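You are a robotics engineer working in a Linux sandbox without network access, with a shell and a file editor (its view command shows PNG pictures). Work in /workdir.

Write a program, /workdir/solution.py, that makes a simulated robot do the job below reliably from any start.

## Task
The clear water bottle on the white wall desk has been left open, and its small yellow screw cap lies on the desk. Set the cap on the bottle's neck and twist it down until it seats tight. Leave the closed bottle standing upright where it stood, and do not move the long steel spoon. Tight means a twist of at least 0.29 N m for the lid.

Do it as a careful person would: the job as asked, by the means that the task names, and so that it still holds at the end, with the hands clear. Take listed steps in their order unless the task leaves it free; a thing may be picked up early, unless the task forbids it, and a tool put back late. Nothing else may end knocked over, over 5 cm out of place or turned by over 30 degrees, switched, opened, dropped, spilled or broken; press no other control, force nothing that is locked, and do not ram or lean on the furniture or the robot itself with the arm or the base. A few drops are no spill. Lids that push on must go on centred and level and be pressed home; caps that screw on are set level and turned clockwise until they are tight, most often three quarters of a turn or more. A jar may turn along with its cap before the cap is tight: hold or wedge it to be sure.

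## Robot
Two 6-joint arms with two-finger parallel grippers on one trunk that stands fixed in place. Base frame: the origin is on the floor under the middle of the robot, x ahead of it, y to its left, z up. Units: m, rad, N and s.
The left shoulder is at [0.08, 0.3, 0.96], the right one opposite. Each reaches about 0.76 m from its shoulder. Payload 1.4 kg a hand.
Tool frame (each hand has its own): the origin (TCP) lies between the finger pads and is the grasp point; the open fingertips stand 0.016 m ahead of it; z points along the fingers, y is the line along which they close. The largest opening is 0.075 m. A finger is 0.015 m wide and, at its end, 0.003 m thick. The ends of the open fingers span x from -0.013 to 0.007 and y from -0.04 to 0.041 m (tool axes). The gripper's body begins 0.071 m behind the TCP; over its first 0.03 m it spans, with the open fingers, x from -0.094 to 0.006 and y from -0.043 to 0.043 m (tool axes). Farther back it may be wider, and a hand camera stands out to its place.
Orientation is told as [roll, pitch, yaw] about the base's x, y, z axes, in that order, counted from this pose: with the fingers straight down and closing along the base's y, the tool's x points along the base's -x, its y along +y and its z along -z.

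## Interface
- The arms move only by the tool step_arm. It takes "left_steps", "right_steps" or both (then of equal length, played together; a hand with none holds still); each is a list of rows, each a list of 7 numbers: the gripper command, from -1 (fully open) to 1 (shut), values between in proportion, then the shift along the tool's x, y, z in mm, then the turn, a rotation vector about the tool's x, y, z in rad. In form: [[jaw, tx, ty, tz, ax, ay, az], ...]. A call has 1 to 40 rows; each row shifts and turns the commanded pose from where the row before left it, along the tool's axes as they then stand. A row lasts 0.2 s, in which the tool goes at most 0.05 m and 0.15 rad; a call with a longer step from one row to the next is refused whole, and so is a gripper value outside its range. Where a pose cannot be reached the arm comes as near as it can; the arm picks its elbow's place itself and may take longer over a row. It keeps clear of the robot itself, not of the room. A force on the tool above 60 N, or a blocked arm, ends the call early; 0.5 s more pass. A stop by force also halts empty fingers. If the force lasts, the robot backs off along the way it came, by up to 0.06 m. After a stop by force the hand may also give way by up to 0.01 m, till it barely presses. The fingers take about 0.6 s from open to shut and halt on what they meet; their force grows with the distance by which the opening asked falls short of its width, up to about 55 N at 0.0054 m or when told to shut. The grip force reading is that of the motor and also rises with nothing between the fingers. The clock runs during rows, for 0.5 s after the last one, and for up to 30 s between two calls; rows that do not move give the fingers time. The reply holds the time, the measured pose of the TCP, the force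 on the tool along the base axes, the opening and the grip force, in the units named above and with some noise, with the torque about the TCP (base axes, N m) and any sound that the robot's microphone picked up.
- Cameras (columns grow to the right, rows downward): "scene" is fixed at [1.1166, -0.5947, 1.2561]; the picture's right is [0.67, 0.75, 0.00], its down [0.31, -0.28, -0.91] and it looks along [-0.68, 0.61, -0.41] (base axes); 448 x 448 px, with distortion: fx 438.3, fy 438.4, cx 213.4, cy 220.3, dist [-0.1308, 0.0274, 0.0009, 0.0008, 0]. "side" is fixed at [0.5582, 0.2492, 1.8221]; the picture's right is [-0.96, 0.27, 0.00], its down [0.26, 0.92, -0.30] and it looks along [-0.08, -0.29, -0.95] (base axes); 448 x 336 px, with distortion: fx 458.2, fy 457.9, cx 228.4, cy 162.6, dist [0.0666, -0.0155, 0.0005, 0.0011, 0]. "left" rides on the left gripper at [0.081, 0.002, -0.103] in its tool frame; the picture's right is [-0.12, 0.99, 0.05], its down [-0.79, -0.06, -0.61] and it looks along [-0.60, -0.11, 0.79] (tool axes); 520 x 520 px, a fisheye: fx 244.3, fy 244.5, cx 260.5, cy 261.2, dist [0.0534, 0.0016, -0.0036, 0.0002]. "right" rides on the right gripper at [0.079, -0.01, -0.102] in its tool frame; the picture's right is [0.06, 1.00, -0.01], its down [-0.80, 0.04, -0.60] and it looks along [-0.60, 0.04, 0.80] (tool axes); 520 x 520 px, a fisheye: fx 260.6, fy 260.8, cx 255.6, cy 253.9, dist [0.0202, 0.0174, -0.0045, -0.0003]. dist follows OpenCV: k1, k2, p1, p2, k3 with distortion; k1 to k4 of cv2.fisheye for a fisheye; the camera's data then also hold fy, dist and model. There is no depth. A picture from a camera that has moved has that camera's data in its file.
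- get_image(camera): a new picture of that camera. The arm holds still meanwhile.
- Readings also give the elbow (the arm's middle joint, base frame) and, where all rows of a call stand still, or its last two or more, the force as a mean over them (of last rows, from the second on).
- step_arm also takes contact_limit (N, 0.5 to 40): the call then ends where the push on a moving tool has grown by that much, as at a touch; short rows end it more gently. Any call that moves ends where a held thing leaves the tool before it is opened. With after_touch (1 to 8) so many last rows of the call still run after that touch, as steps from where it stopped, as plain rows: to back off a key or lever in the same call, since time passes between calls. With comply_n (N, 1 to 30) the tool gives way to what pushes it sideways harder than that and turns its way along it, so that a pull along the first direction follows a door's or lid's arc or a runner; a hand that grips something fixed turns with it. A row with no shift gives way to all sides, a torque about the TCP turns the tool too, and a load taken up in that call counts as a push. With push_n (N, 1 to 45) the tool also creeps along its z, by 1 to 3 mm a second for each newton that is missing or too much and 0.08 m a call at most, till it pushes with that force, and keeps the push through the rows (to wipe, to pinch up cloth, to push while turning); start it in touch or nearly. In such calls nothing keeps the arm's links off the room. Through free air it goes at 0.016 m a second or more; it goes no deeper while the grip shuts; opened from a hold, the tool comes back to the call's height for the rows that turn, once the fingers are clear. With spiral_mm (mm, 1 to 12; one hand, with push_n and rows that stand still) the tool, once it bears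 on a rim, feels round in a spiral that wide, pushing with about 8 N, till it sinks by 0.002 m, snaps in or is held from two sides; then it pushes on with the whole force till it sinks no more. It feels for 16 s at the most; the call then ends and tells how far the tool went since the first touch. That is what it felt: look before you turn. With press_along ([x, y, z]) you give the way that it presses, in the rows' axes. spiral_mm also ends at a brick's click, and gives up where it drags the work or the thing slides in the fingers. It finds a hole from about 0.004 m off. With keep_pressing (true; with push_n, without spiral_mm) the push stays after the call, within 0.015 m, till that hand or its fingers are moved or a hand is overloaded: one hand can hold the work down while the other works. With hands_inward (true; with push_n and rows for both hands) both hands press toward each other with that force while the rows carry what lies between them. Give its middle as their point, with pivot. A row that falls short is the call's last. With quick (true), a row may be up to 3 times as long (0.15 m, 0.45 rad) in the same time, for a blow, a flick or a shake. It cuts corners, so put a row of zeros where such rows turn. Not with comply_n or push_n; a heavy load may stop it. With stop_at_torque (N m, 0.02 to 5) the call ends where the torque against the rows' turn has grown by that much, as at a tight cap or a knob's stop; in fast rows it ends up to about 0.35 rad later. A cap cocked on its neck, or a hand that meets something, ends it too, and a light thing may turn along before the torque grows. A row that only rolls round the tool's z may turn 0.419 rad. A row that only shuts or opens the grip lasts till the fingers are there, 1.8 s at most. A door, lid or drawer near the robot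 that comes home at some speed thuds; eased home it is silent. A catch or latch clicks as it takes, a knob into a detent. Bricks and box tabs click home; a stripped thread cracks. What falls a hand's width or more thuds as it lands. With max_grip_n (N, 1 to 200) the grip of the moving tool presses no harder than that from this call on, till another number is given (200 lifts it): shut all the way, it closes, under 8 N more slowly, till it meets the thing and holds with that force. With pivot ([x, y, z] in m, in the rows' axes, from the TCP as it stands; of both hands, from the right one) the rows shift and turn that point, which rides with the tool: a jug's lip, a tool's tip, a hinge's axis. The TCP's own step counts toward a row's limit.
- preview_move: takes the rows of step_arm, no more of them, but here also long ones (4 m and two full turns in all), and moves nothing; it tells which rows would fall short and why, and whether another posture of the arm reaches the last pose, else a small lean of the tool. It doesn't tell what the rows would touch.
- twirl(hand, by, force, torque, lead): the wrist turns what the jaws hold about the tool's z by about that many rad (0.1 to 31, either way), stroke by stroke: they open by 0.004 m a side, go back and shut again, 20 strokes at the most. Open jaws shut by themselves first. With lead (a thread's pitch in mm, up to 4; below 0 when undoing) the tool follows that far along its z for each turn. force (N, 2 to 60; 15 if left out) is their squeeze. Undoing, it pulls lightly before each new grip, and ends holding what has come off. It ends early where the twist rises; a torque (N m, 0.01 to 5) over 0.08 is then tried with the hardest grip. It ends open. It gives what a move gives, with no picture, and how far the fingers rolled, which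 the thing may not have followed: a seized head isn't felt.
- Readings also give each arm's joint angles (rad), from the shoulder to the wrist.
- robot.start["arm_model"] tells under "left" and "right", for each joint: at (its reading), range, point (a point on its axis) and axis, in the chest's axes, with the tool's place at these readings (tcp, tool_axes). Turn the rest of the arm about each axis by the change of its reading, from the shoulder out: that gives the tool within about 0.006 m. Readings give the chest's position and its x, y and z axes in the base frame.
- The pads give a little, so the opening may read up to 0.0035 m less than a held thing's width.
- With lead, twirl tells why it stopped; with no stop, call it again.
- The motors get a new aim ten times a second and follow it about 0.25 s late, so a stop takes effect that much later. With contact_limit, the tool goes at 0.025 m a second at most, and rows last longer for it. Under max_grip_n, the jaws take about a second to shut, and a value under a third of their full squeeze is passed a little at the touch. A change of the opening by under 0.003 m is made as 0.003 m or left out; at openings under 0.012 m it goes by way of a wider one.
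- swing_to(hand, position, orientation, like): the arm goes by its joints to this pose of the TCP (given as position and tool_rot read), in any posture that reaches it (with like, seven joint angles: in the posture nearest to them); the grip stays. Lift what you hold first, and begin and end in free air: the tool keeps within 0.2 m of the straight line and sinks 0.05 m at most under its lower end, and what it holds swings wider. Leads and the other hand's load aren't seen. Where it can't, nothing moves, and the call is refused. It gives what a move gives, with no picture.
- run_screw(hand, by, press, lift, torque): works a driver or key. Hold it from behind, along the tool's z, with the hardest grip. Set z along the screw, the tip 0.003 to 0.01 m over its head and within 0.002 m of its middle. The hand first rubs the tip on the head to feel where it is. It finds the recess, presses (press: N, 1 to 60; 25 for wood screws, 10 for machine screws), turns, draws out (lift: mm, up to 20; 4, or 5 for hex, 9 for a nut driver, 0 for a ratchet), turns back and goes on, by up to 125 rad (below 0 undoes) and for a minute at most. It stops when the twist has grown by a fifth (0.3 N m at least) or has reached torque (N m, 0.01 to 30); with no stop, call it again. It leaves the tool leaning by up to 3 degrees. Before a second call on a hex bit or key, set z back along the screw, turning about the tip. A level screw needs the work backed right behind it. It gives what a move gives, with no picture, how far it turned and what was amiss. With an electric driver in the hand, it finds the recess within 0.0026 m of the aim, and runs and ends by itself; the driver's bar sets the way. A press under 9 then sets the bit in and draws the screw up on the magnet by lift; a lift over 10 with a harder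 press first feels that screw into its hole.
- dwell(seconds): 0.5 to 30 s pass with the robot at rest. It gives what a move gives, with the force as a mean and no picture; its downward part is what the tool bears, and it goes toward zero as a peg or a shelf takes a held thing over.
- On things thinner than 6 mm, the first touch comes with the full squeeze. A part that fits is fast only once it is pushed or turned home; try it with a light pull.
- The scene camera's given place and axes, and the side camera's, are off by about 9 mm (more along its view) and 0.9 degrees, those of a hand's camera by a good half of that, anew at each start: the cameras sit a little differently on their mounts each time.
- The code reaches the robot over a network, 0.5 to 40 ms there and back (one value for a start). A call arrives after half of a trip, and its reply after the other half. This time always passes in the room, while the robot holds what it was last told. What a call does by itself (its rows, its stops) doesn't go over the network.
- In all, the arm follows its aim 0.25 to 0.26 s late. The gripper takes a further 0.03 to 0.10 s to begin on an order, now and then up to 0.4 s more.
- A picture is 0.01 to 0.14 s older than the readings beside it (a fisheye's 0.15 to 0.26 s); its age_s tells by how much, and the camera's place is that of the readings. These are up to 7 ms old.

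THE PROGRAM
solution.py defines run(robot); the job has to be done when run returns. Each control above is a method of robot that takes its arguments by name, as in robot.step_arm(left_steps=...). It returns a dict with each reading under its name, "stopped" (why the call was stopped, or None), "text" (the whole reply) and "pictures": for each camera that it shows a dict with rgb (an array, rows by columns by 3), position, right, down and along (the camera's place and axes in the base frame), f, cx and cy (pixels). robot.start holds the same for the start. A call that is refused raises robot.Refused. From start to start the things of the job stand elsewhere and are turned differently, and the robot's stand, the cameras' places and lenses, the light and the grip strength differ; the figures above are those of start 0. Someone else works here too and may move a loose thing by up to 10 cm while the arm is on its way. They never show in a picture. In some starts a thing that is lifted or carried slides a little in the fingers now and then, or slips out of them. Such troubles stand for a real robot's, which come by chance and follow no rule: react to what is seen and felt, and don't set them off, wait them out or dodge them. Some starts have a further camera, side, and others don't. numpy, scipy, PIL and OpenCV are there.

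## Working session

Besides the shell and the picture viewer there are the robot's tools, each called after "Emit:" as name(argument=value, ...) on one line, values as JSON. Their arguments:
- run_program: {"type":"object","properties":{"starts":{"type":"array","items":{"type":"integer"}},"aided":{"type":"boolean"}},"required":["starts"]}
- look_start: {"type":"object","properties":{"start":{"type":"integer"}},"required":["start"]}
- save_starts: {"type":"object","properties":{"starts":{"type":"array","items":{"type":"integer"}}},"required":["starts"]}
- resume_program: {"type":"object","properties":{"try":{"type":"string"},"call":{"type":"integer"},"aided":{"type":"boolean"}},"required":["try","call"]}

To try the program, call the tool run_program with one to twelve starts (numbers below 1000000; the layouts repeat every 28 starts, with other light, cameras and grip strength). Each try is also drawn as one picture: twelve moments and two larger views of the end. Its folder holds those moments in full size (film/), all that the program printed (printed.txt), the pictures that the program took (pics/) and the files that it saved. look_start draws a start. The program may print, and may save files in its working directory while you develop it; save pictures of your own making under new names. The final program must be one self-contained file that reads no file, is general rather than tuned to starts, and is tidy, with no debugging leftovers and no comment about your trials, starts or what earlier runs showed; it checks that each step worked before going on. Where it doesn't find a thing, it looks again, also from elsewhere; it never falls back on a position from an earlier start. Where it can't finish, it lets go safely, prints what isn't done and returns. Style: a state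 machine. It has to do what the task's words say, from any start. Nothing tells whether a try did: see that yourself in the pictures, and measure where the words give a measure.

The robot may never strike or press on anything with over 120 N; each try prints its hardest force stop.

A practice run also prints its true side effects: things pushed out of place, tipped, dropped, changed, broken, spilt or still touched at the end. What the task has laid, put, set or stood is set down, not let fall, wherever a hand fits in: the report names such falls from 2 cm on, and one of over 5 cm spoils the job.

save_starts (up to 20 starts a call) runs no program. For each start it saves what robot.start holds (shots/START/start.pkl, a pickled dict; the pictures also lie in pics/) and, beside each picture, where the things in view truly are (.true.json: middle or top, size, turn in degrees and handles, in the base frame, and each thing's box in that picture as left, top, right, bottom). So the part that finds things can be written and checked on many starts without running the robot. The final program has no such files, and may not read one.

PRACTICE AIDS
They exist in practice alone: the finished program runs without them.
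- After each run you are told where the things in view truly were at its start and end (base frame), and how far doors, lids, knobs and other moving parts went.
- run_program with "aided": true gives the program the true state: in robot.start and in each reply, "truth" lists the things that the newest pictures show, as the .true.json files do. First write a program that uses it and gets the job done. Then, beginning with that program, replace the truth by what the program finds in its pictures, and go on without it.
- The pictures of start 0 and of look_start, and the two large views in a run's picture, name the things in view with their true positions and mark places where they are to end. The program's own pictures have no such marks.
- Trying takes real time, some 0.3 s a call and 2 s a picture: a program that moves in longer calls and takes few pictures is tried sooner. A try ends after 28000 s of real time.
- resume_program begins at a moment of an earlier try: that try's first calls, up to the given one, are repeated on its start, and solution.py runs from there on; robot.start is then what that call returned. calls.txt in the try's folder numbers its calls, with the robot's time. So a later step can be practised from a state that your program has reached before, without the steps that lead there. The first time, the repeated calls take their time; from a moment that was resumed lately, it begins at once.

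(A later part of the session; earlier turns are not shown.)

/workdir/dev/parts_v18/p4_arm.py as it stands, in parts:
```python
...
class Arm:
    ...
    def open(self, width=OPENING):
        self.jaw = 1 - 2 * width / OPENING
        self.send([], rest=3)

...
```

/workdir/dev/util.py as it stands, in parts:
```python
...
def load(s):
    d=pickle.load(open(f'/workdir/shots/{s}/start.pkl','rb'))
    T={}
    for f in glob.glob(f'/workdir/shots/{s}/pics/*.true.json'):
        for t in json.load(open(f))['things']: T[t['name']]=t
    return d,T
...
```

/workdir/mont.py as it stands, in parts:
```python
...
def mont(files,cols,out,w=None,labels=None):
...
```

```bash
cd /workdir && cat solution.py | sed -n 980,1430p
```

```text
        self.far_ring = None            # where the far hand sees the ring
        self.surveyed = None            # where the ring was at the last survey,
        self.aside = self.bare = None   # the cap from there, and the bare desk round it
        self.place = None               # where the bottle is to stand for the work
        self.heading, self.lean = None, CAP_LEANS[0]    # of the hand that takes the cap
        self.stood = None               # where the ring was before the bottle was touched
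        self.carrying = None            # "bottle" or "cap", while the near hand has it off its support
        self.held = None                # where that ring or cap is in the hand
        self.capped = self.tight = self.checked = False
        self.turned, self.twists = 0.0, []      # how far the cap was turned, and the twists felt on the way
        self.troubles = 0

    # -- helpers

    @property
    def shifted(self):
        return self.stood is not None and norm((self.ring - self.stood)[:2]) > 0.015

    @property
    def elsewhere(self):
        """After each trouble the hands look from a little elsewhere: in this direction."""
        return min(self.troubles, 1) * level(2.4 * self.troubles)

    def room(self, arm):
        other = self.far if arm is self.near else self.near
        balls = other.balls(other.posture)
        if self.ring is None:
            return Room(balls, BALL_RADII, 0.0)
        bottle = room_round(self.ring)
        return Room(np.vstack([balls, bottle.middles]), np.hstack([BALL_RADII, bottle.radii]), bottle.floor + 0.02)

    def swing(self, arm, pose):
        arm.swing(pose, self.room(arm))

    def go_to_lookout(self, arm, number=0):
        position, heading, lean = LOOKOUTS[number]
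        position = (position + 0.025 * self.elsewhere) * [1, arm.side, 1]
        self.swing(arm, Pose(position, arm.skew @ attitude(heading * arm.side, lean)))

    def look_out(self, arm, number, sightings):
        """Adds what a lookout shows to the sightings, nearest first. Until the work begins it shares out the hands."""
        self.go_to_lookout(arm, number)
        sighting = sight(arm.look())
        if sighting is not None:
            sightings.append(sighting)
            sightings.sort(key=lambda sighting: sighting.distance)
            ring = sightings[0].bottle.ring
            if self.stood is None and not self.carrying and ring[1] * self.near.side < 0:
                self.near, self.far = self.far, self.near

    def close_in(self, arm, locate, point, local, axes, gaps, tolerance):
        """Brings the hand's point `local` to a thing, along the fingers and looking again at each gap."""
        for gap in gaps:
            arm.move(pose_holding(point, local + gap * Z, axes), step=0.012 if gap else 0.006, free=gap > 0)
            point = locate(arm.look(), point)
        for _ in range(5):
            miss = point - arm.pose.place(local)
            if np.all(np.abs(miss @ axes) < tolerance):
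                arm.relax()
                return point
            arm.nudge(local, miss, [HEADING, SHOULDER, PITCH], weights=(0.6, 0.6, 0.6), tries=6)
            point = locate(arm.look(), point)
        raise Trouble(f"the {arm.name} hand does not get to its grip")

    def see_cap(self, picture, guess, reach=0.012):
        """The cap on the desk or on the neck."""
        cap = fit_cap(picture, guess, np.array([0.3, 1]) * reach * picture.scale(guess), distance_known=self.capped)
        if cap.share < (0.5 if self.capped else 0.7) or norm(cap.point - guess) > 2 * reach:
            raise Trouble("the cap is not where it was")
        return along_view(picture, cap.point, guess, 0.35 if self.capped else 1.0)

    def see_held(self, picture):
        """Checks that the cap is in the fingers, and follows it where it slides."""
        guess = self.near.pose.place(self.held)
        cap = fit_cap(picture, guess, (6, 16))
        if cap.share < 0.5 or not self.near.holds(2 * CAP.radius):
            raise Trouble("the cap is not in the fingers as it was")
        self.held = self.near.pose.local(along_view(picture, cap.point, guess, 0.2))
        return cap

    def see_ring(self, picture, guess, reach=0.012):
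        """Shut fingers hide the ring's sides, and with them how far it is."""
        ring = fit_top(picture, guess, CLOSED if self.tight else LOOSE if self.capped else RING, reach)
        gripped = self.near.jaw == 1
        if ring.share < (0.4 if gripped or self.capped else 0.55) or norm(ring.point - guess) > 2 * reach:
            raise Trouble("the bottle is not where it was")
        return along_view(picture, ring.point, guess, 0.0 if gripped else 0.5)

    def see_bottle(self, picture):
        bottle = fit_bottle(picture, self.ring, 0.04)
        if bottle.match < 0.3:
            raise Trouble("the bottle is not where it was")
        return bottle

    def carry_bottle(self, goal):
        """Takes the bottle by its top, carries it low over the desk without turning it and stands it down."""
        arm, heading = self.near, self.near.link.bearing((self.ring + goal) / 2)
        height, radius = (SCREWED_ON, CAP.radius) if self.capped else (NECK_HEIGHT, NECK_RADIUS)
        at = lambda ring, lean, gap: pose_holding(ring + height * UP, NECK_GRIP + gap * Z, attitude(heading, lean))
        lean = least_lean(arm, lambda lean: [at(ring + [0.008, 0, 2 * LIFT], lean, gap)
                                             for ring in (self.ring, goal) for gap in (0, STANDOFF)], rad(32))
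        axes = attitude(heading, lean)
        self.swing(arm, at(self.ring, lean, STANDOFF))
        self.ring = self.close_in(arm, self.see_ring, self.see_ring(arm.look(), self.ring, 0.025),
                                  NECK_GRIP - height * axes[2], axes, (0.04, 0.015, 0), 0.003)
        if self.stood is None:
            self.stood = self.ring
        arm.shut(40)
        if not arm.holds(2 * radius):
            raise Trouble("the fingers missed the bottle's neck")
        self.carrying, self.held = "bottle", arm.pose.local(self.see_ring(arm.look(), self.ring))
        goal = np.array([*goal[:2], self.ring[2]])
        arm.bear(3.4)
        for place in (self.ring, goal):
            target = pose_holding(place + LIFT * UP, self.held, axes)
            arm.move(target, step=0.008, free=False)
            for _ in range(3):
                short = target.position[2] - arm.pose.position[2]
                if abs(short) < 0.005:
                    break
                arm.bear(arm.load + 0.7 * short / (arm.sag(arm.posture) ** 2 @ STIFFNESS))
            self.held = arm.pose.local(self.see_ring(arm.look(), arm.pose.place(self.held)))
        self.stand_bottle(goal)

    def stand_bottle(self, goal):
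        arm = self.near
        arm.move(arm.pose.shifted(goal - arm.pose.place(self.held)), step=0.004, free=False)
        arm.bear(-1.0)
        self.ring = arm.pose.place(self.held)
        arm.relax()
        arm.open()
        self.carrying = None
        arm.back_off(STANDOFF)

    def gauge(self):
        """Where the held cap is from the ring, and its axis. The far hand's view tells the depth of the near one's."""
        first = self.near.look()
        cap = self.see_held(first)
        ring = fit_ring(first, self.ring, cap, 12)
        if ring.share > 0.4:
            self.ring = along_view(first, ring.point, self.ring, 0.5)
        offset, axis = self.near.pose.place(self.held) - self.ring, cap.axis
        second = self.far.look()
        far_cap = fit_cap(second, self.far_ring + offset, (1, 4, 8, 16), axis)
        far_ring = fit_ring(second, self.far_ring, far_cap, 5)
        if min(far_cap.share, far_ring.share) > 0.6:
            self.far_ring = along_view(second, far_ring.point, self.far_ring, 0.0)
            seen = crossing([first.position - self.ring, second.position - self.far_ring],
                            [cap.point - first.position, far_cap.point - second.position])
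            self.ring = self.ring - 0.7 * (seen - offset)
            self.held = self.near.pose.local(self.ring + seen)
            offset, axis = seen, unit(2 * axis + far_cap.axis)
        elif ring.share <= 0.4:
            raise Trouble("the bottle is not where it was")
        return offset, axis

    def post_watch(self):
        """Puts the far hand's camera before the neck."""
        arm = self.far
        self.swing(arm, watch_pose(arm, self.ring))
        bottle = self.see_bottle(arm.look())
        self.far_ring = arm.level_by(bottle.axis)(bottle.ring)

    def grip_cap(self, cap, heading, gaps):
        """Grips the cap where it sits on the neck."""
        arm, axes = self.near, attitude(heading, self.lean)
        cap = self.close_in(arm, self.see_cap, self.see_cap(arm.look(), cap), cap_grip(self.lean), axes, gaps, 0.0025)
        arm.shut(45)
        if not arm.holds(2 * CAP.radius):
            raise Trouble("the fingers missed the cap")
        self.held, self.ring = arm.pose.local(cap), cap - SCREWED_ON * UP

    # -- states

    def rise(self):
        for arm in (self.near, self.far):
            position = arm.pose.position
            arm.move(Pose(position + 0.13 * UP, attitude(arm.link.bearing(position), rad(10))), step=0.025)
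        return self.survey

    def survey(self):
        """Finds bottle, cap and bare desk from several lookouts."""
        sightings = []
        for arm in (self.near, self.far):
            self.look_out(arm, 0, sightings)
        for arm in (self.near, self.far):
            for number in range(1, len(LOOKOUTS)):
                self.look_out(arm, number, sightings)
            asides = [sighting.aside for sighting in sightings if sighting.aside is not None]
            if asides or sightings and (self.carrying or sightings[0].bottle.capped):
                break
            self.go_to_lookout(arm)
        if not sightings:
            raise Trouble("the bottle is not to be seen")
        self.ring, self.surveyed = sightings[0].bottle.ring, None
        self.bare = np.any([sighting.bare for sighting in sightings], axis=0)
        if not self.carrying:
            self.cap, self.aside = None, np.median(asides, axis=0) if asides else None
        return self.study

    def study(self):
        """Looks at the bottle from close by, which also tells the upright and whether the cap is on."""
        arm, heading = self.near, self.near.link.bearing(self.ring) + rad(12) * self.elsewhere[1]
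        view = lambda lean: [pose_holding(self.ring, 0.135 * Z, attitude(heading, lean))]
        self.swing(arm, view(least_lean(arm, view, rad(32)))[0])
        picture = arm.look()
        bottle = self.see_bottle(picture)
        cap = None if bottle.capped or self.carrying else find_cap(picture, bottle)
        levelled = arm.level_by(bottle.axis)
        self.ring, self.capped = levelled(bottle.ring), bottle.capped
        self.tight &= self.capped
        if self.surveyed is None:
            self.surveyed = self.ring
        if cap is not None:
            self.cap = levelled(cap)
        elif self.cap is None and self.aside is not None:
            self.cap = self.ring + self.aside
        return self.plan

    def plan(self):
        bare = ndimage.shift(self.bare, (self.surveyed - self.ring)[:2] / CELL, order=0)
        quitting = self.troubles > PATIENCE
        if self.carrying:
            if workable(self.near, self.far, self.ring, self.lean) and not quitting:
                return self.bring_cap
            self.cap, self.heading = plan_rest(self.near, self.ring, self.cap, bare, self.lean)
            return self.lay_cap
        loose = self.capped and not self.tight      # then the bottle cannot be carried by its top
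        if self.tight or quitting:
            self.checked = True
            return self.put_back if self.shifted and not loose else self.leave
        if loose:
            self.lean = max([self.lean, *CAP_LEANS], key=lambda lean: workable(self.near, self.far, self.ring, lean))
            return self.resume
        if self.cap is None:
            raise Trouble("the cap is not to be seen")
        self.place, self.heading, self.lean = plan_work(self.near, self.far, self.ring, self.cap, bare)
        return self.shift_bottle if norm(self.place - self.ring) > 0 else self.pick_cap

    def shift_bottle(self):
        self.carry_bottle(self.place)
        return self.study

    def pick_cap(self):
        arm, axes, grip = self.near, attitude(self.heading, self.lean), cap_grip(self.lean)
        self.swing(arm, pose_holding(self.cap, grip + STANDOFF * Z, axes))
        self.cap = self.see_cap(arm.look(), self.cap, 0.025)
        arm.open(NARROW)
        self.cap = self.close_in(arm, self.see_cap, self.cap, grip, axes, (0.035, 0.012, 0), 0.002)
        arm.shut(40)
        if not arm.holds(2 * CAP.radius):
            raise Trouble("the fingers missed the cap")
        self.carrying, self.held = "cap", arm.pose.local(self.cap)
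        arm.back_off(STANDOFF)
        self.see_held(arm.look())
        return self.bring_cap

    def lay_cap(self):
        arm = self.near
        target = pose_holding(self.cap, self.held, attitude(self.heading, self.lean))
        self.swing(arm, target.shifted(-STANDOFF * target.axes[:, 2]))
        arm.move(target.shifted(0.012 * UP))
        arm.nudge(self.held, -0.035 * UP, [SHOULDER], tries=1)
        self.cap = arm.pose.place(self.held)
        arm.relax()
        arm.open(NARROW)
        self.carrying = None
        arm.back_off(STANDOFF)
        arm.open()
        return self.study

    def bring_cap(self):
        """Holds the cap over the neck, in view of both hands, so that it is level once the shoulder lowers it."""
        arm, heading = self.near, headings(self.near, self.far, self.ring)[1]
        tip = tipping(UP - 0.02 / arm.link.distance(self.ring) * level(arm.link.bearing(self.ring)))
        over = lambda lean, height: pose_holding(self.ring + height * UP, self.held, tip @ attitude(heading, lean))
        self.swing(arm, over(self.lean, 0.04).shifted(-0.05 * attitude(heading, self.lean)[:, 2]))
        picture = arm.look()
        ring = fit_ring(picture, self.ring, self.see_held(picture), 30)
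        if ring.share < 0.5:
            raise Trouble("the bottle is not where it was")
        self.ring = along_view(picture, ring.point, self.ring, 0.5)
        self.post_watch()
        arm.move(over(self.lean, ON_RIM + 0.018))
        tilt = self.gauge()[1] @ tip @ level(heading)
        if abs(tilt) > rad(2.5):
            lean = least_lean(arm, lambda lean: [over(lean, ON_RIM + 0.01)], self.lean + tilt)
            arm.move(over(lean, ON_RIM + 0.016))
        return self.seat_cap

    def seat_cap(self):
        """Lines the cap up just over the rim and lowers it, until it goes on."""
        arm, hover = self.near, (ON_RIM + 0.005) * UP
        offset = self.gauge()[0]
        if self.stood is None:
            self.stood = self.ring
        for _ in range(36):
            if norm(offset[:2]) < 0.0009 and offset[2] < hover[2] + 0.004 or offset[2] < ON_RIM - 0.002:
                arm.nudge(self.held, (SET_ON - 0.009 - offset[2]) * UP, [SHOULDER], (0, 0, 1), tries=1)
            elif offset[2] < ON_RIM + 0.002:
                arm.nudge(self.held, hover - offset, [SHOULDER], (0, 0, 0.3))
            else:
                arm.nudge(self.held, hover - offset, [HEADING, SHOULDER, PITCH], (1, 1, 0.3))
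            offset = self.gauge()[0]
            if offset[2] < (SET_ON + ON_RIM) / 2 and norm(offset[:2]) < 0.005:
                self.carrying, self.capped, self.turned = None, True, 0.0
                return self.hold_bottle
        raise Trouble("the cap does not go onto the neck")

    def resume(self):
        """Takes the work up again where the cap is on the neck already."""
        self.go_to_lookout(self.near)
        self.post_watch()
        return self.hold_bottle

    def hold_bottle(self):
        arm = self.far
        starts = [hold_pose(arm, self.far_ring, lean, HOLD_GAPS[0]) for lean in HOLD_LEANS]
        axes = max(starts, key=lambda pose: min(arm.solve(pose)[1], 0.03)).axes

        def see_body(picture, guess):
            """From close by, where the hand shades the label, only its sides count."""
            close = norm(guess - arm.pose.position) < 0.045
            bottle = fit_body(picture, Bottle(guess - HOLD_HEIGHT * UP, UP), 0.006 if close else 0.012)
            change = bottle.at(HOLD_HEIGHT) - guess
            if close:
                return guess + 0.7 * axes[:, 1] * (change @ axes[:, 1])
            if bottle.match < 0.35:
                raise Trouble("the bottle is not where it was")
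            return guess + change

        body = self.far_ring + HOLD_HEIGHT * UP
        self.close_in(arm, see_body, body, np.zeros(3), axes, HOLD_GAPS, [0.008, 0.003, 0.012])
        arm.shut(35)
        if not arm.holds(2 * BODY_RADIUS):
            raise Trouble("the fingers missed the bottle")
        return self.twist if self.near.holds(2 * CAP.radius) else self.reach_cap

    def reach_cap(self):
        arm, cap = self.near, self.ring + SCREWED_ON * UP
        heading = headings(arm, self.far, self.ring)[1]
        self.swing(arm, pose_holding(cap, cap_grip(self.lean) + 0.05 * Z, attitude(heading, self.lean)))
        cap = self.see_ring(arm.look(), self.ring, 0.025) + SCREWED_ON * UP
        arm.open(NARROW)
        self.grip_cap(cap, heading, (0.025, 0))
        return self.twist

    def twist(self):
        """One clockwise stroke about the neck, bit by bit and pressing lightly, until the twist rises."""
        arm = self.near
        start, middle = arm.pose, arm.pose.place(self.held)
        stroke = heading_of(start) - headings(arm, self.far, self.ring)[2]
        angle, rise = 0.0, [0.0]
        while angle < stroke and not self.tight:
            angle += rad(2.5 if rise[-1] < 0.25 else 1.25)
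            pose = start.turned(-angle * UP, middle).shifted(-0.004 * UP)
            if arm.solve(pose)[1] < 0:
                break
            arm.follow([pose], rest=0, free=False)
            self.twists.append((arm.moment + np.cross(arm.pose.position - middle, arm.force))[2])
            rise = np.array(self.twists[-10:]) - np.percentile(self.twists, 30)
            self.tight = rise[-1] > TIGHT or rise.min() > FIRM
        self.turned += heading_of(start) - heading_of(arm.pose)
        arm.relax()
        arm.open(NARROW)
        if self.tight:
            return self.let_go
        if self.turned > rad(720):
            self.turned = 0.0
            raise Trouble("the cap does not get tight")
        return self.regrip

    def regrip(self):
        cap, heading = self.ring + SCREWED_ON * UP, headings(self.near, self.far, self.ring)[0]
        self.near.move(pose_holding(cap, cap_grip(self.lean), attitude(heading, self.lean)))
        self.grip_cap(cap, heading, ())
        return self.twist

    def let_go(self):
        self.near.open()
        self.near.back_off(0.07, rise=0.02)
        self.far.relax()
        self.far.open()
        self.far.back_off(0.11)
        self.go_to_lookout(self.far)
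        return self.study

    def put_back(self):
        self.checked = False
        self.carry_bottle(self.stood)
        return self.study

    def leave(self):
        for arm in (self.near, self.far):
            self.go_to_lookout(arm)
        return None

    def recover(self):
        """Gets both hands clear without dropping anything; a loose cap stays in the fingers."""
        arm = self.near
        arm.send([], rest=3)
        if self.carrying == "bottle" and arm.width > NECK_RADIUS:
            self.stand_bottle(arm.pose.place(self.held) * [1, 1, 0] + self.ring * UP)
        if not (self.carrying == "cap" and arm.holds(2 * CAP.radius)):
            self.carrying = None
        for arm in (self.near, self.far):
            arm.relax()
            if arm is self.near and self.carrying:
                arm.nudge(self.held, 0.025 * UP, [SHOULDER], (0, 0, 0.2))
            else:
                arm.open()
            if self.room(arm).clearance(arm.balls(arm.posture)) < 0.04:
                arm.back_off(0.1)
        return self.survey if self.troubles <= PATIENCE + 2 else self.give_up

    def give_up(self):
        if self.carrying:
            self.lay_cap()
        return self.leave

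    def after(self, trouble):
        """The state that follows a trouble."""
        print("Trouble:", trouble)
        self.troubles += 1
        self.checked = False
        return self.recover if self.troubles <= PATIENCE + 5 else None

    def report(self):
        undone = [text for wrong, text in (
            (not self.capped, "the cap is not on the bottle"),
            (not self.tight, "the cap is not tight"),
            (self.shifted, "the bottle is not back where it stood"),
            (not self.checked, "the bottle was not seen standing at the end")) if wrong]
        if undone:
            print("Not done:", "; ".join(undone))
        else:
            print(f"Done: the cap was turned by {np.degrees(self.turned):.0f} degrees, until the twist read "
                  f"{self.twists[-1]:.2f} N m, and the bottle stands where it stood.")


def run(robot):
    job = Job(robot)
    state = job.rise
    while state:
        try:
            state = state()
        except (Trouble, np.linalg.LinAlgError) as trouble:
            state = job.after(trouble)
    job.report()
```

View /workdir/runs/025_start189932/film.png

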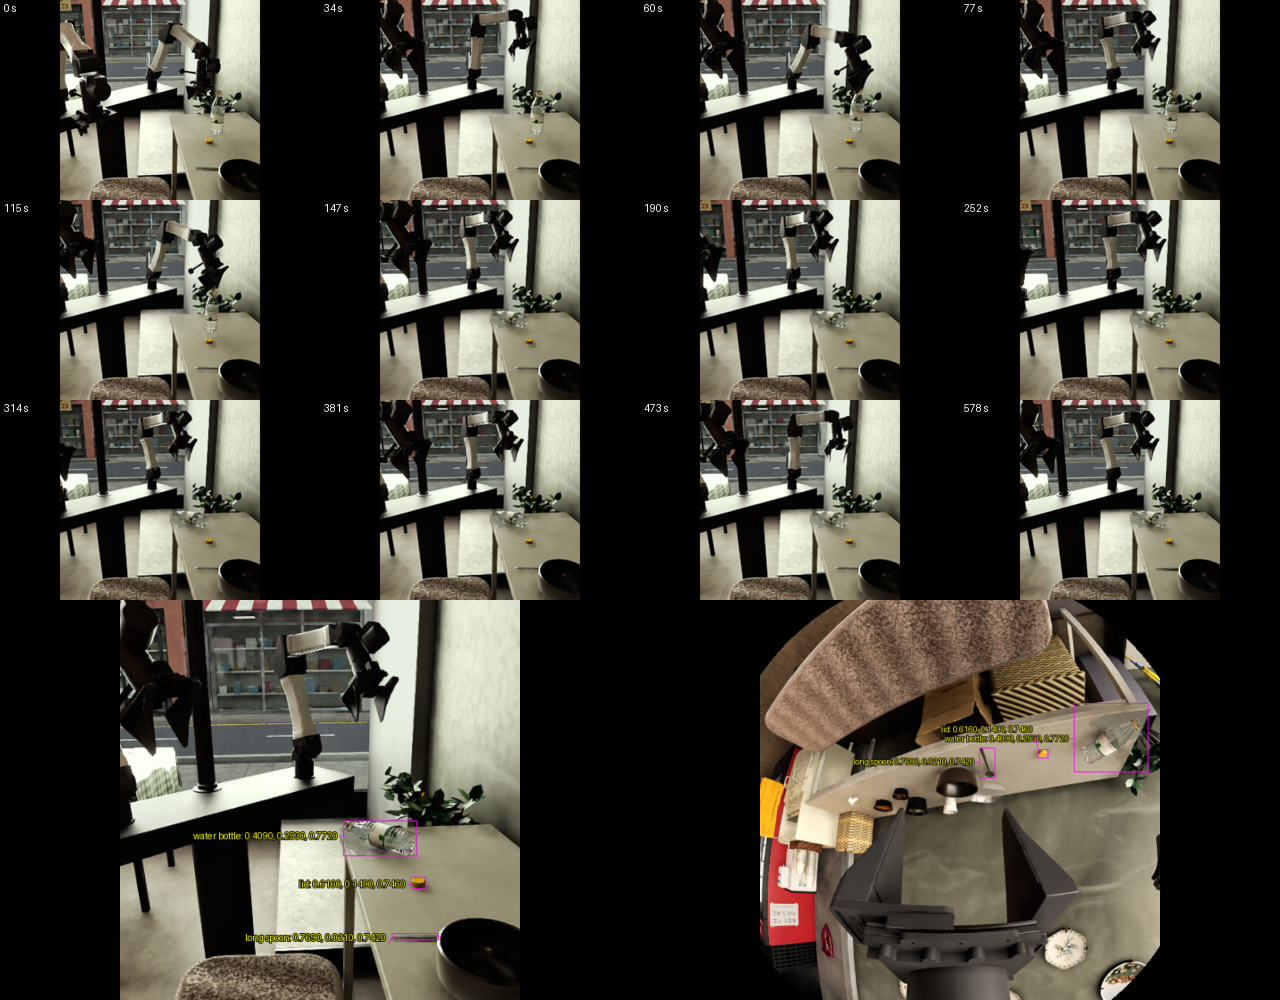

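```bash
cd /workdir; sed -n 1,100p runs/025_start189932/calls.txt | cut -c1-220
```

```text
1 3.1 s step_arm
2 5.4 s step_arm
3 9.9 s step_arm
4 9.9 s get_image
5 16.1 s step_arm
6 16.1 s get_image
7 24.7 s step_arm
8 24.7 s get_image
9 34.4 s step_arm
10 34.4 s get_image
11 42.9 s step_arm
12 42.9 s get_image
13 46.2 s step_arm
14 46.2 s get_image
15 48.4 s step_arm
16 48.4 s get_image
17 50.1 s step_arm
18 50.1 s get_image
19 52.1 s step_arm
20 52.1 s get_image
21 53.5 s step_arm
22 55.8 s step_arm
23 55.8 s get_image
24 58.0 s step_arm
25 59.7 s step_arm
26 59.7 s get_image
27 62.1 s step_arm
28 62.8 s swing_to
29 63.9 s step_arm
30 65.3 s step_arm
31 66.8 s step_arm
32 69.7 s step_arm
33 71.0 s step_arm
34 72.1 s step_arm
35 77.1 s step_arm
36 77.1 s get_image
37 80.8 s step_arm
38 80.8 s get_image
39 89.6 s step_arm
40 89.6 s get_image
41 99.1 s step_arm
42 99.1 s get_image
43 108.0 s step_arm
44 108.0 s get_image
45 110.8 s step_arm
46 110.8 s get_image
47 113.0 s step_arm
48 113.0 s get_image
49 114.7 s step_arm
50 114.7 s get_image
51 116.7 s step_arm
52 116.7 s get_image
53 118.1 s step_arm
54 120.9 s step_arm
55 120.9 s get_image
56 123.1 s step_arm
57 124.8 s step_arm
58 126.9 s step_arm
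59 126.9 s get_image
60 129.5 s step_arm
61 130.2 s swing_to
62 131.3 s step_arm
63 132.6 s step_arm
64 134.1 s step_arm
65 137.0 s step_arm
66 138.3 s step_arm
67 139.4 s step_arm
68 142.9 s step_arm
69 142.9 s get_image
70 146.9 s step_arm
71 146.9 s get_image
72 156.2 s step_arm
73 156.2 s get_image
74 165.7 s step_arm
75 165.7 s get_image
76 173.0 s step_arm
77 180.3 s step_arm
78 180.3 s get_image
79 190.3 s step_arm
80 190.3 s get_image
81 197.7 s step_arm
82 198.8 s step_arm
83 200.1 s step_arm
84 201.2 s step_arm
85 202.5 s step_arm
86 203.6 s step_arm
87 206.3 s step_arm
88 206.3 s get_image
89 210.2 s step_arm
90 210.2 s get_image
91 218.7 s step_arm
92 218.7 s get_image
93 228.1 s step_arm
94 228.1 s get_image
95 235.6 s step_arm
96 242.5 s step_arm
97 242.5 s get_image
98 251.6 s step_arm
99 251.6 s get_image
100 259.2 s step_arm
```

```bash
cd /workdir && cat mont.py; ls runs/025_start189932/pics | grep png | head -40; cat dev/build.sh; cat dev/t49.py
```

```text
import sys,cv2,numpy as np
def mont(files,cols,out,w=None,labels=None):
    ims=[cv2.imread(f) if isinstance(f,str) else f for f in files]
    ims=[i if i is not None else np.zeros((100,100,3),np.uint8) for i in ims]
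    if w: ims=[cv2.resize(i,(w,int(i.shape[0]*w/i.shape[1])),interpolation=cv2.INTER_AREA if w<i.shape[1] else cv2.INTER_CUBIC) for i in ims]
    H=max(i.shape[0] for i in ims);W=max(i.shape[1] for i in ims)
    rows=(len(ims)+cols-1)//cols
    M=np.zeros((rows*H,cols*W,3),np.uint8)
    for k,i in enumerate(ims):
        y,x=k//cols*H,k%cols*W
        M[y:y+i.shape[0],x:x+i.shape[1]]=i
        if labels: cv2.putText(M,str(labels[k]),(x+4,y+16),0,0.5,(0,0,255),2)
    cv2.imwrite(out,M)
000_left.png
000_right.png
000_scene.png
000_side.png
005_left.png
008_right.png
011_left.png
014_left.png
017_left.png
019_left.png
022_left.png
024_left.png
026_left.png
030_left.png
034_left.png
047_left.png
049_right.png
052_left.png
055_left.png
058_left.png
060_left.png
062_left.png
065_left.png
067_left.png
071_left.png
075_left.png
087_left.png
090_right.png
093_left.png
096_left.png
100_right.png
103_right.png
112_left.png
114_right.png
117_left.png
119_left.png
123_right.png
126_right.png
135_left.png
137_right.png
#!/bin/bash
cd /workdir/dev
if [ "$1" = final ]; then cat parts/p*.py | grep -v '#D$' > ../solution.py
else cat parts/p*.py logwrap.py faults.py > ../solution.py; fi
python -m py_compile ../solution.py && wc -l ../solution.py
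from lib import *
for run,s in ((22,169),(17,82),(17,71),(20,161)):
    st,L=logs(run,s)[s]
    for i,(tag,name,kw,rep) in enumerate(L):
        if rep.get('stopped') and 'left the tool' in rep['stopped']:
            print('==',run,s,i,tag)
            for j in range(i-7,i+1):
                tag,name,kw,rep=L[j]
                if name=='step_arm':
                    rows=np.array(kw['left_steps']); print('  ',j,len(rows),rows[0,0],rows[:,1:4].sum(0).round(1),'t',rep['time_s'],'w',rep['left_width'],'g',rep['left_grip_force'],'F',rep['left_contact_force'],mm(rep['left_position']))
            print('   ',[l for l in rep['text'].splitlines() if 'sound' in l or 'hear' in l])
```

```bash
cd /workdir && python -c "
from mont import mont
n=['030','034','047','067','071','075','087']
mont([f'runs/025_start189932/pics/{k}_left.png' for k in n],4,'m1.png',400,n)
import json
for k in ['026','030','034','047','067','071','075','087']:
    d=json.load(open(f'runs/025_start189932/pics/{k}_left.json')); print(k,d['position'],d['along'])
"; cd dev; python t49.py; cat logwrap.py; cat lib.py
```

```text
026 [0.4524, 0.2778, 0.993] [0.9068, -0.0805, -0.4138]
030 [0.4521, 0.277, 0.9929] [0.907, -0.0809, -0.4132]
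034 [0.4496, 0.2787, 1.0072] [0.9023, -0.0803, -0.4235]
047 [0.2307, 0.342, 1.1137] [0.8803, -0.355, -0.3146]
067 [0.4184, 0.2812, 0.9936] [0.9053, -0.0778, -0.4176]
071 [0.4184, 0.2806, 0.9939] [0.9056, -0.0787, -0.4168]
075 [0.4177, 0.2807, 1.0089] [0.8994, -0.0688, -0.4318]
087 [0.2495, 0.2999, 1.1112] [0.8825, -0.3523, -0.3116]
== 22 169 30 shift_bottle
   24 8 1.0 [-40.9  -1.9  -7. ] t 64.0 w 0.026 g 36.0 F [-7.6, 1.4, -4.8] [711.8, 108.4, 947.8]
   25 6 1.0 [-17.5   1.  -11.1] t 65.8 w 0.026 g 35.4 F [0.4, -0.5, -5.1] [708.4, 110.6, 952.0]
   26 8 1.0 [-6.5 -0.3 -1.1] t 67.9 w 0.026 g 35.8 F [-2.0, 1.4, -7.6] [708.4, 110.6, 952.3]
   27 8 1.0 [-6.2 -0.3 -1. ] t 70.0 w 0.026 g 35.6 F [2.7, -0.7, -7.1] [709.9, 110.4, 955.4]
   28 8 1.0 [-3.9 -0.2 -0.6] t 72.2 w 0.0258 g 35.8 F [-1.5, -0.3, -6.2] [711.0, 109.9, 958.9]
   30 24 1.0 [  64.5   35.3 -138.1] t 75.4 w 0.0 g 41.4 F [-0.5, -1.1, -0.9] [665.0, 139.0, 1008.4]
    []
== 22 169 64 shift_bottle
   57 2 1.0 [0. 0. 0.] t 138.6 w 0.0262 g 32.7 F [2.7, -1.4, -0.1] [667.1, 130.9, 944.9]
   59 8 1.0 [-32.1  -1.6 -10.1] t 140.8 w 0.0262 g 32.5 F [1.5, 0.0, -2.2] [667.4, 131.6, 946.5]
   60 6 1.0 [ -8.   -1.4 -16. ] t 142.5 w 0.0262 g 32.2 F [0.9, -0.4, -5.7] [662.2, 133.0, 947.3]
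   61 8 1.0 [-10.   -0.5  -3. ] t 144.7 w 0.0262 g 32.8 F [-2.1, 1.5, -6.6] [661.1, 132.7, 953.3]
   62 8 1.0 [-5.6 -0.3 -1.7] t 146.8 w 0.0262 g 32.2 F [4.6, -1.9, -4.1] [663.6, 131.9, 959.6]
   64 18 1.0 [ 58.   23.9 -83.5] t 149.0 w 0.0 g 41.8 F [-3.7, 0.1, -1.6] [657.0, 139.0, 1003.4]
    []
== 17 82 24 shift_bottle
   18 7 -1.0 [ 0.7  0.4 14.8] t 52.5 w 0.075 g 0.1 F [-5.5, 1.1, -0.9] [612.0, 217.7, 956.3]
   20 4 -1.0 [-1.8  0.2 -4.4] t 54.0 w 0.075 g 0.1 F [-1.3, 0.8, -0.7] [612.8, 217.6, 956.9]
   21 2 1.0 [0. 0. 0.] t 56.3 w 0.0255 g 40.8 F [6.8, -0.4, 4.1] [612.2, 217.6, 958.8]
   23 8 1.0 [-21.1  -0.6 -11.3] t 58.5 w 0.0255 g 40.7 F [-8.7, 1.4, -5.5] [611.8, 217.6, 959.5]
   24 6 1.0 [ -7.4  -1.2 -11. ] t 60.9 w 0.0 g 7.7 F [0.6, 0.7, 1.2] [620.4, 215.7, 993.5]
    []
== 17 82 54 shift_bottle
   48 7 -1.0 [ 0.6  1.4 15.5] t 116.2 w 0.0748 g 0.0 F [-6.8, -0.4, -1.3] [602.5, 219.5, 954.7]
   50 4 -1.0 [ 1.2 -1.1 -5.1] t 117.6 w 0.0748 g 0.0 F [4.5, -0.8, 1.2] [602.1, 219.0, 954.2]
   51 2 1.0 [0. 0. 0.] t 119.9 w 0.0258 g 40.1 F [-2.8, -0.2, 0.4] [602.1, 219.1, 954.1]
   53 8 1.0 [-21.   -0.7 -10.8] t 122.2 w 0.0258 g 40.6 F [3.8, -0.2, -0.2] [602.2, 219.1, 955.3]
   54 6 1.0 [-11.6   2.2 -23.7] t 124.1 w 0.0 g 32.2 F [-1.4, -0.2, -0.2] [605.1, 219.1, 991.9]
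    []
== 17 71 24 shift_bottle
   18 6 -1.0 [-7.2  0.5 13.1] t 49.6 w 0.075 g 0.0 F [-5.4, 2.0, -0.4] [488.0, 116.9, 946.9]
   20 4 -1.0 [ 1.9 -1.8 -4.3] t 51.0 w 0.075 g 0.1 F [2.2, 0.3, 1.2] [487.8, 116.1, 947.2]
   21 2 1.0 [0. 0. 0.] t 53.7 w 0.0261 g 35.2 F [0.6, -0.4, -0.4] [487.9, 116.3, 947.2]
   23 8 1.0 [-19.1  -0.1  -7.6] t 55.9 w 0.0261 g 35.0 F [-0.1, 1.1, -2.0] [488.4, 116.2, 947.9]
   24 6 1.0 [-12.4   2.5 -19.6] t 58.5 w 0.0 g 46.0 F [-0.6, 1.0, 0.7] [495.4, 114.1, 979.6]
    []
== 20 161 218 shift_bottle
   212 7 -1.0 [-0.7 -0.1 15.4] t 497.9 w 0.075 g 0.2 F [-1.9, 0.9, 0.4] [399.0, 33.4, 952.5]
   214 4 -1.0 [-2.4 -2.  -4.1] t 499.2 w 0.075 g 0.1 F [-0.9, -0.4, -1.0] [398.6, 32.9, 952.8]
   215 2 1.0 [0. 0. 0.] t 501.8 w 0.0262 g 38.1 F [-1.4, 0.9, 0.1] [398.7, 33.0, 952.9]
   217 8 1.0 [-17.8  -0.   -6.8] t 504.0 w 0.0262 g 38.3 F [0.0, -0.9, -2.9] [398.9, 32.8, 953.4]
   218 6 1.0 [-13.4   4.2 -19.4] t 506.6 w 0.0 g 0.2 F [1.0, -1.0, -0.4] [407.3, 30.3, 988.5]
    []


import pickle as _pk
class Spy:
    """Dev only: logs every call."""
    def __init__(s, robot):
        s._r = robot; s.start = robot.start; s.Refused = robot.Refused; s.log = []; s.tag = ''
    def __getattr__(s, name):
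        f = getattr(s._r, name)
        def call(**kw):
            rep = f(**kw); s.log.append((s.tag, name, kw, rep)); return rep
        return call
    def save(s):
        for i in range(0, len(s.log) + 1, 40):
            _pk.dump((s.start if i == 0 else None, s.log[i:i + 40]), open('part%04d.pkl' % i, 'wb'))
    def truth(s):
        T = {t['name']: t for t in s.start.get('truth', [])}
        for _, _, _, rep in s.log:
            T.update({t['name']: t for t in rep.get('truth', [])})
        return T
def mm(v): return np.round(np.asarray(v)*1000,1).tolist()
def dg(v): return np.round(np.degrees(v),1).tolist()
def D(*a):
    with open('trace.txt','a') as f: print(*a,file=f)
def truth_line(robot):
    T=robot.truth()
    if 'lid' not in T or 'water bottle' not in T: return ''
    l,b=T['lid'],T['water bottle']; d=np.array(l['centre'])-b['centre']
    return 'T: b%s t%s y%s | lid%s t%s y%s'%(mm(b['centre']),b.get('tilt'),b.get('yaw'),mm(d-[0,0,0.0925]),l.get('tilt'),l.get('yaw'))
from util import *
import glob
for _f in sorted(glob.glob('/workdir/dev/parts/p*.py')): exec(compile(open(_f).read(),_f,'exec'))
def draw(P,pts,im,k,col=(0,0,255)):
    for u in P.project(pts).reshape(-1,3-1): cv2.circle(im,tuple(np.round((u+.5)*k-.5).astype(int)),1,col,-1)
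def big(P,k): return cv2.resize(P.rgb[...,::-1].astype(np.uint8),None,fx=k,fy=k,interpolation=cv2.INTER_CUBIC)
def crop(im,c,w,h,flip=True):
    im=cv2.copyMakeBorder(im,h,h,w,w,0); x,y=np.clip(np.round(c).astype(int),0,[im.shape[1]-2*w,im.shape[0]-2*h])
    o=im[y+h-h//2:y+h+h//2,x+w-w//2:x+w+w//2]
    return np.ascontiguousarray(o[::-1,::-1] if flip else o)
def toolpose(rep,h): return Pose(np.array(rep[h+'_position']),Rotation.from_euler('xyz',rep[h+'_tool_rot']).as_matrix()@TOOL_DOWN)
def calibrated(log):
    """yields tag,cam,Picture(calibrated),tool pose,reply"""
    start=log[0]; cal={}
    for tag,c,p,last,rep in pics(log):
        if c not in('left','right'): yield tag,c,Picture(p),None,rep; continue
        if c not in cal:
            P0=Picture(start['pictures'][c]); T0=toolpose(start,c); cal[c]=(P0,T0,mount_error(P0,T0,edges_of(P0)))
        P0,T0,m=cal[c]
        P=Picture(p); T=pose_holding(P.position,T0.local(P0.position),P.axes@P0.axes.T@T0.axes); P.position+=T.axes@m
        yield tag,c,P,T,rep
def true0(log,name):
    for x in log[0].get('truth',[]):
        if x['name']==name: return np.array(x['centre'])
np.set_printoptions(suppress=True,linewidth=200)
def mm(v): return np.round(np.asarray(v)*1000,1).tolist()
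def dg(v): return np.round(np.degrees(v),1).tolist()
def truth0(log,name):
    for rep in [log[0]]+[x[3] for x in log[1]]:
        for x in rep.get('truth',[]):
            if x['name']==name: return np.array(x['centre'])
def bottle_pts(b):
    a=np.linspace(0,2*np.pi,24)[:,None]; e=tipping(b.axis).T
    c=np.cos(a)*e[0]+np.sin(a)*e[1]
    return np.concatenate([b.at(h)+r*c for h,r in ((0,0.016),(WATER,0.031),(LABEL_TOP,0.032),(LABEL_FOOT,0.032),(FOOT,0.032))])
```

View /workdir/m1.png

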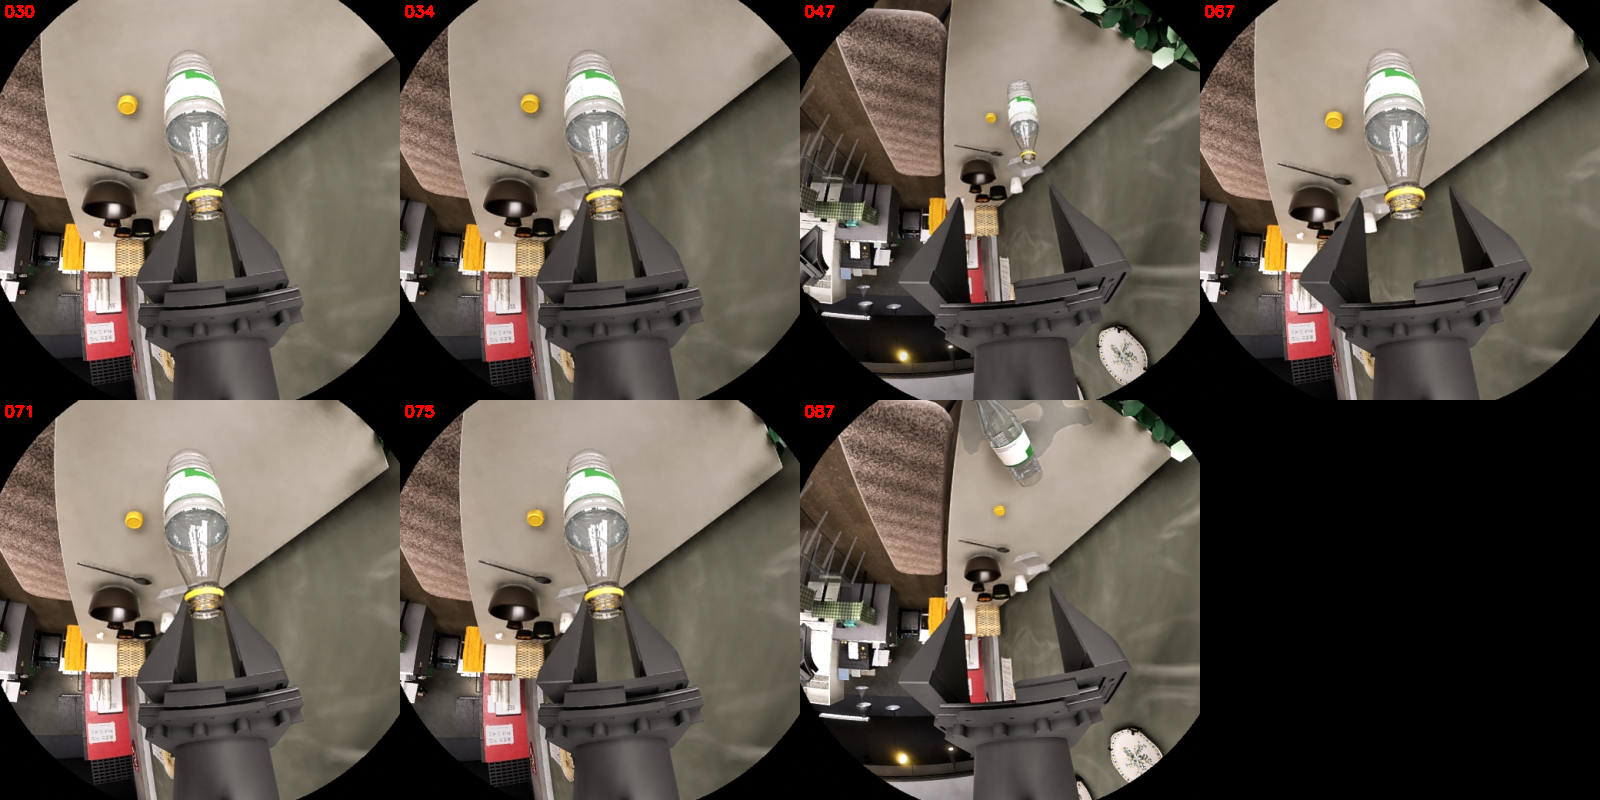

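```bash
cd /workdir
cat > solution.py <<'E'
def run(robot):
    s = robot.start
    print({k: s[k] for k in ("time_s", "left_position", "left_tool_rot", "left_width", "left_grip_force", "stopped")})
    print(s["text"][:600])
    for k in range(3):
        for cam in ("left", "scene"):
            r = robot.get_image(camera=cam)
            print(cam, [(t["centre"], t.get("tilt")) for t in r.get("truth", []) if t["name"] == "water bottle"])
        robot.dwell(seconds=0.5)
E
```

```text
(no output)
```

Emit:
resume_program(try="025_start189932", call=60, aided=true)

```text
start 189932: the program ran to its end; ended at 133 s after 9 calls; force stops 0; side effects: desk water tipped; spilled 182 ml or g; desk water was pushed out of place; something was spilt; picture: runs/026_start189932/film.png
truly, at the start (base frame, m): water bottle middle [0.584, 0.259, 0.846], turned -156.0 degrees; long spoon middle [0.769, 0.021, 0.742], turned 40.0 degrees; lid middle [0.616, 0.149, 0.746], turned -40.0 degrees
truly, at the end (base frame, m): water bottle middle [0.409, 0.253, 0.772], turned -84.0 degrees; long spoon middle [0.769, 0.021, 0.742], turned 40.0 degrees; lid middle [0.616, 0.149, 0.746], turned -40.0 degrees
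{'time_s': 129.5, 'left_position': [0.5148, 0.269, 0.9852], 'left_tool_rot': [0.082, -0.635, -0.117], 'left_width': 0.0, 'left_grip_force': 44.0, 'stopped': 'stopped in row 7 (left hand): the held thing left the tool; the commanded pose is now the measured one'}
time_s: 129.5
left_position: [0.5148, 0.269, 0.9852]
left_tool_rot: [0.082, -0.635, -0.117]
left_contact_force: [-0.1, 0.1, -0.5]
left_moment: [-0.03, 0.01, 0.0]
left_width: 0.0
left_grip_force: 44.0
left_joint angles: [0.094, 0.293, 0.0, 1.552, 0.66, 1.639, -0.019]
left_elbow: [0.1559, 0.2911, 1.2129]
right_position: [0.3521, -0.2876, 1.0799]
right_tool_rot: [-0.007, -0.649, 0.342]
right_contact_force: [1.3, -0.4, 0.4]
right_moment: [0.0, -0.03, -0.02]
right_width: 0.075
right_grip_force: 0.2
right_joint angles: [-0.038, -0.269, 0.0, 1.737, 1.058, 1.351, -0.307]
right_elbow: [0.01, -0.298, 1.
left [([0.409, 0.253, 0.772], 90)]
scene [([0.409, 0.253, 0.772], 90)]
left [([0.409, 0.253, 0.772], 90)]
scene [([0.409, 0.253, 0.772], 90)]
left [([0.409, 0.253, 0.772], 90)]
scene [([0.409, 0.253, 0.772], 90)]
```

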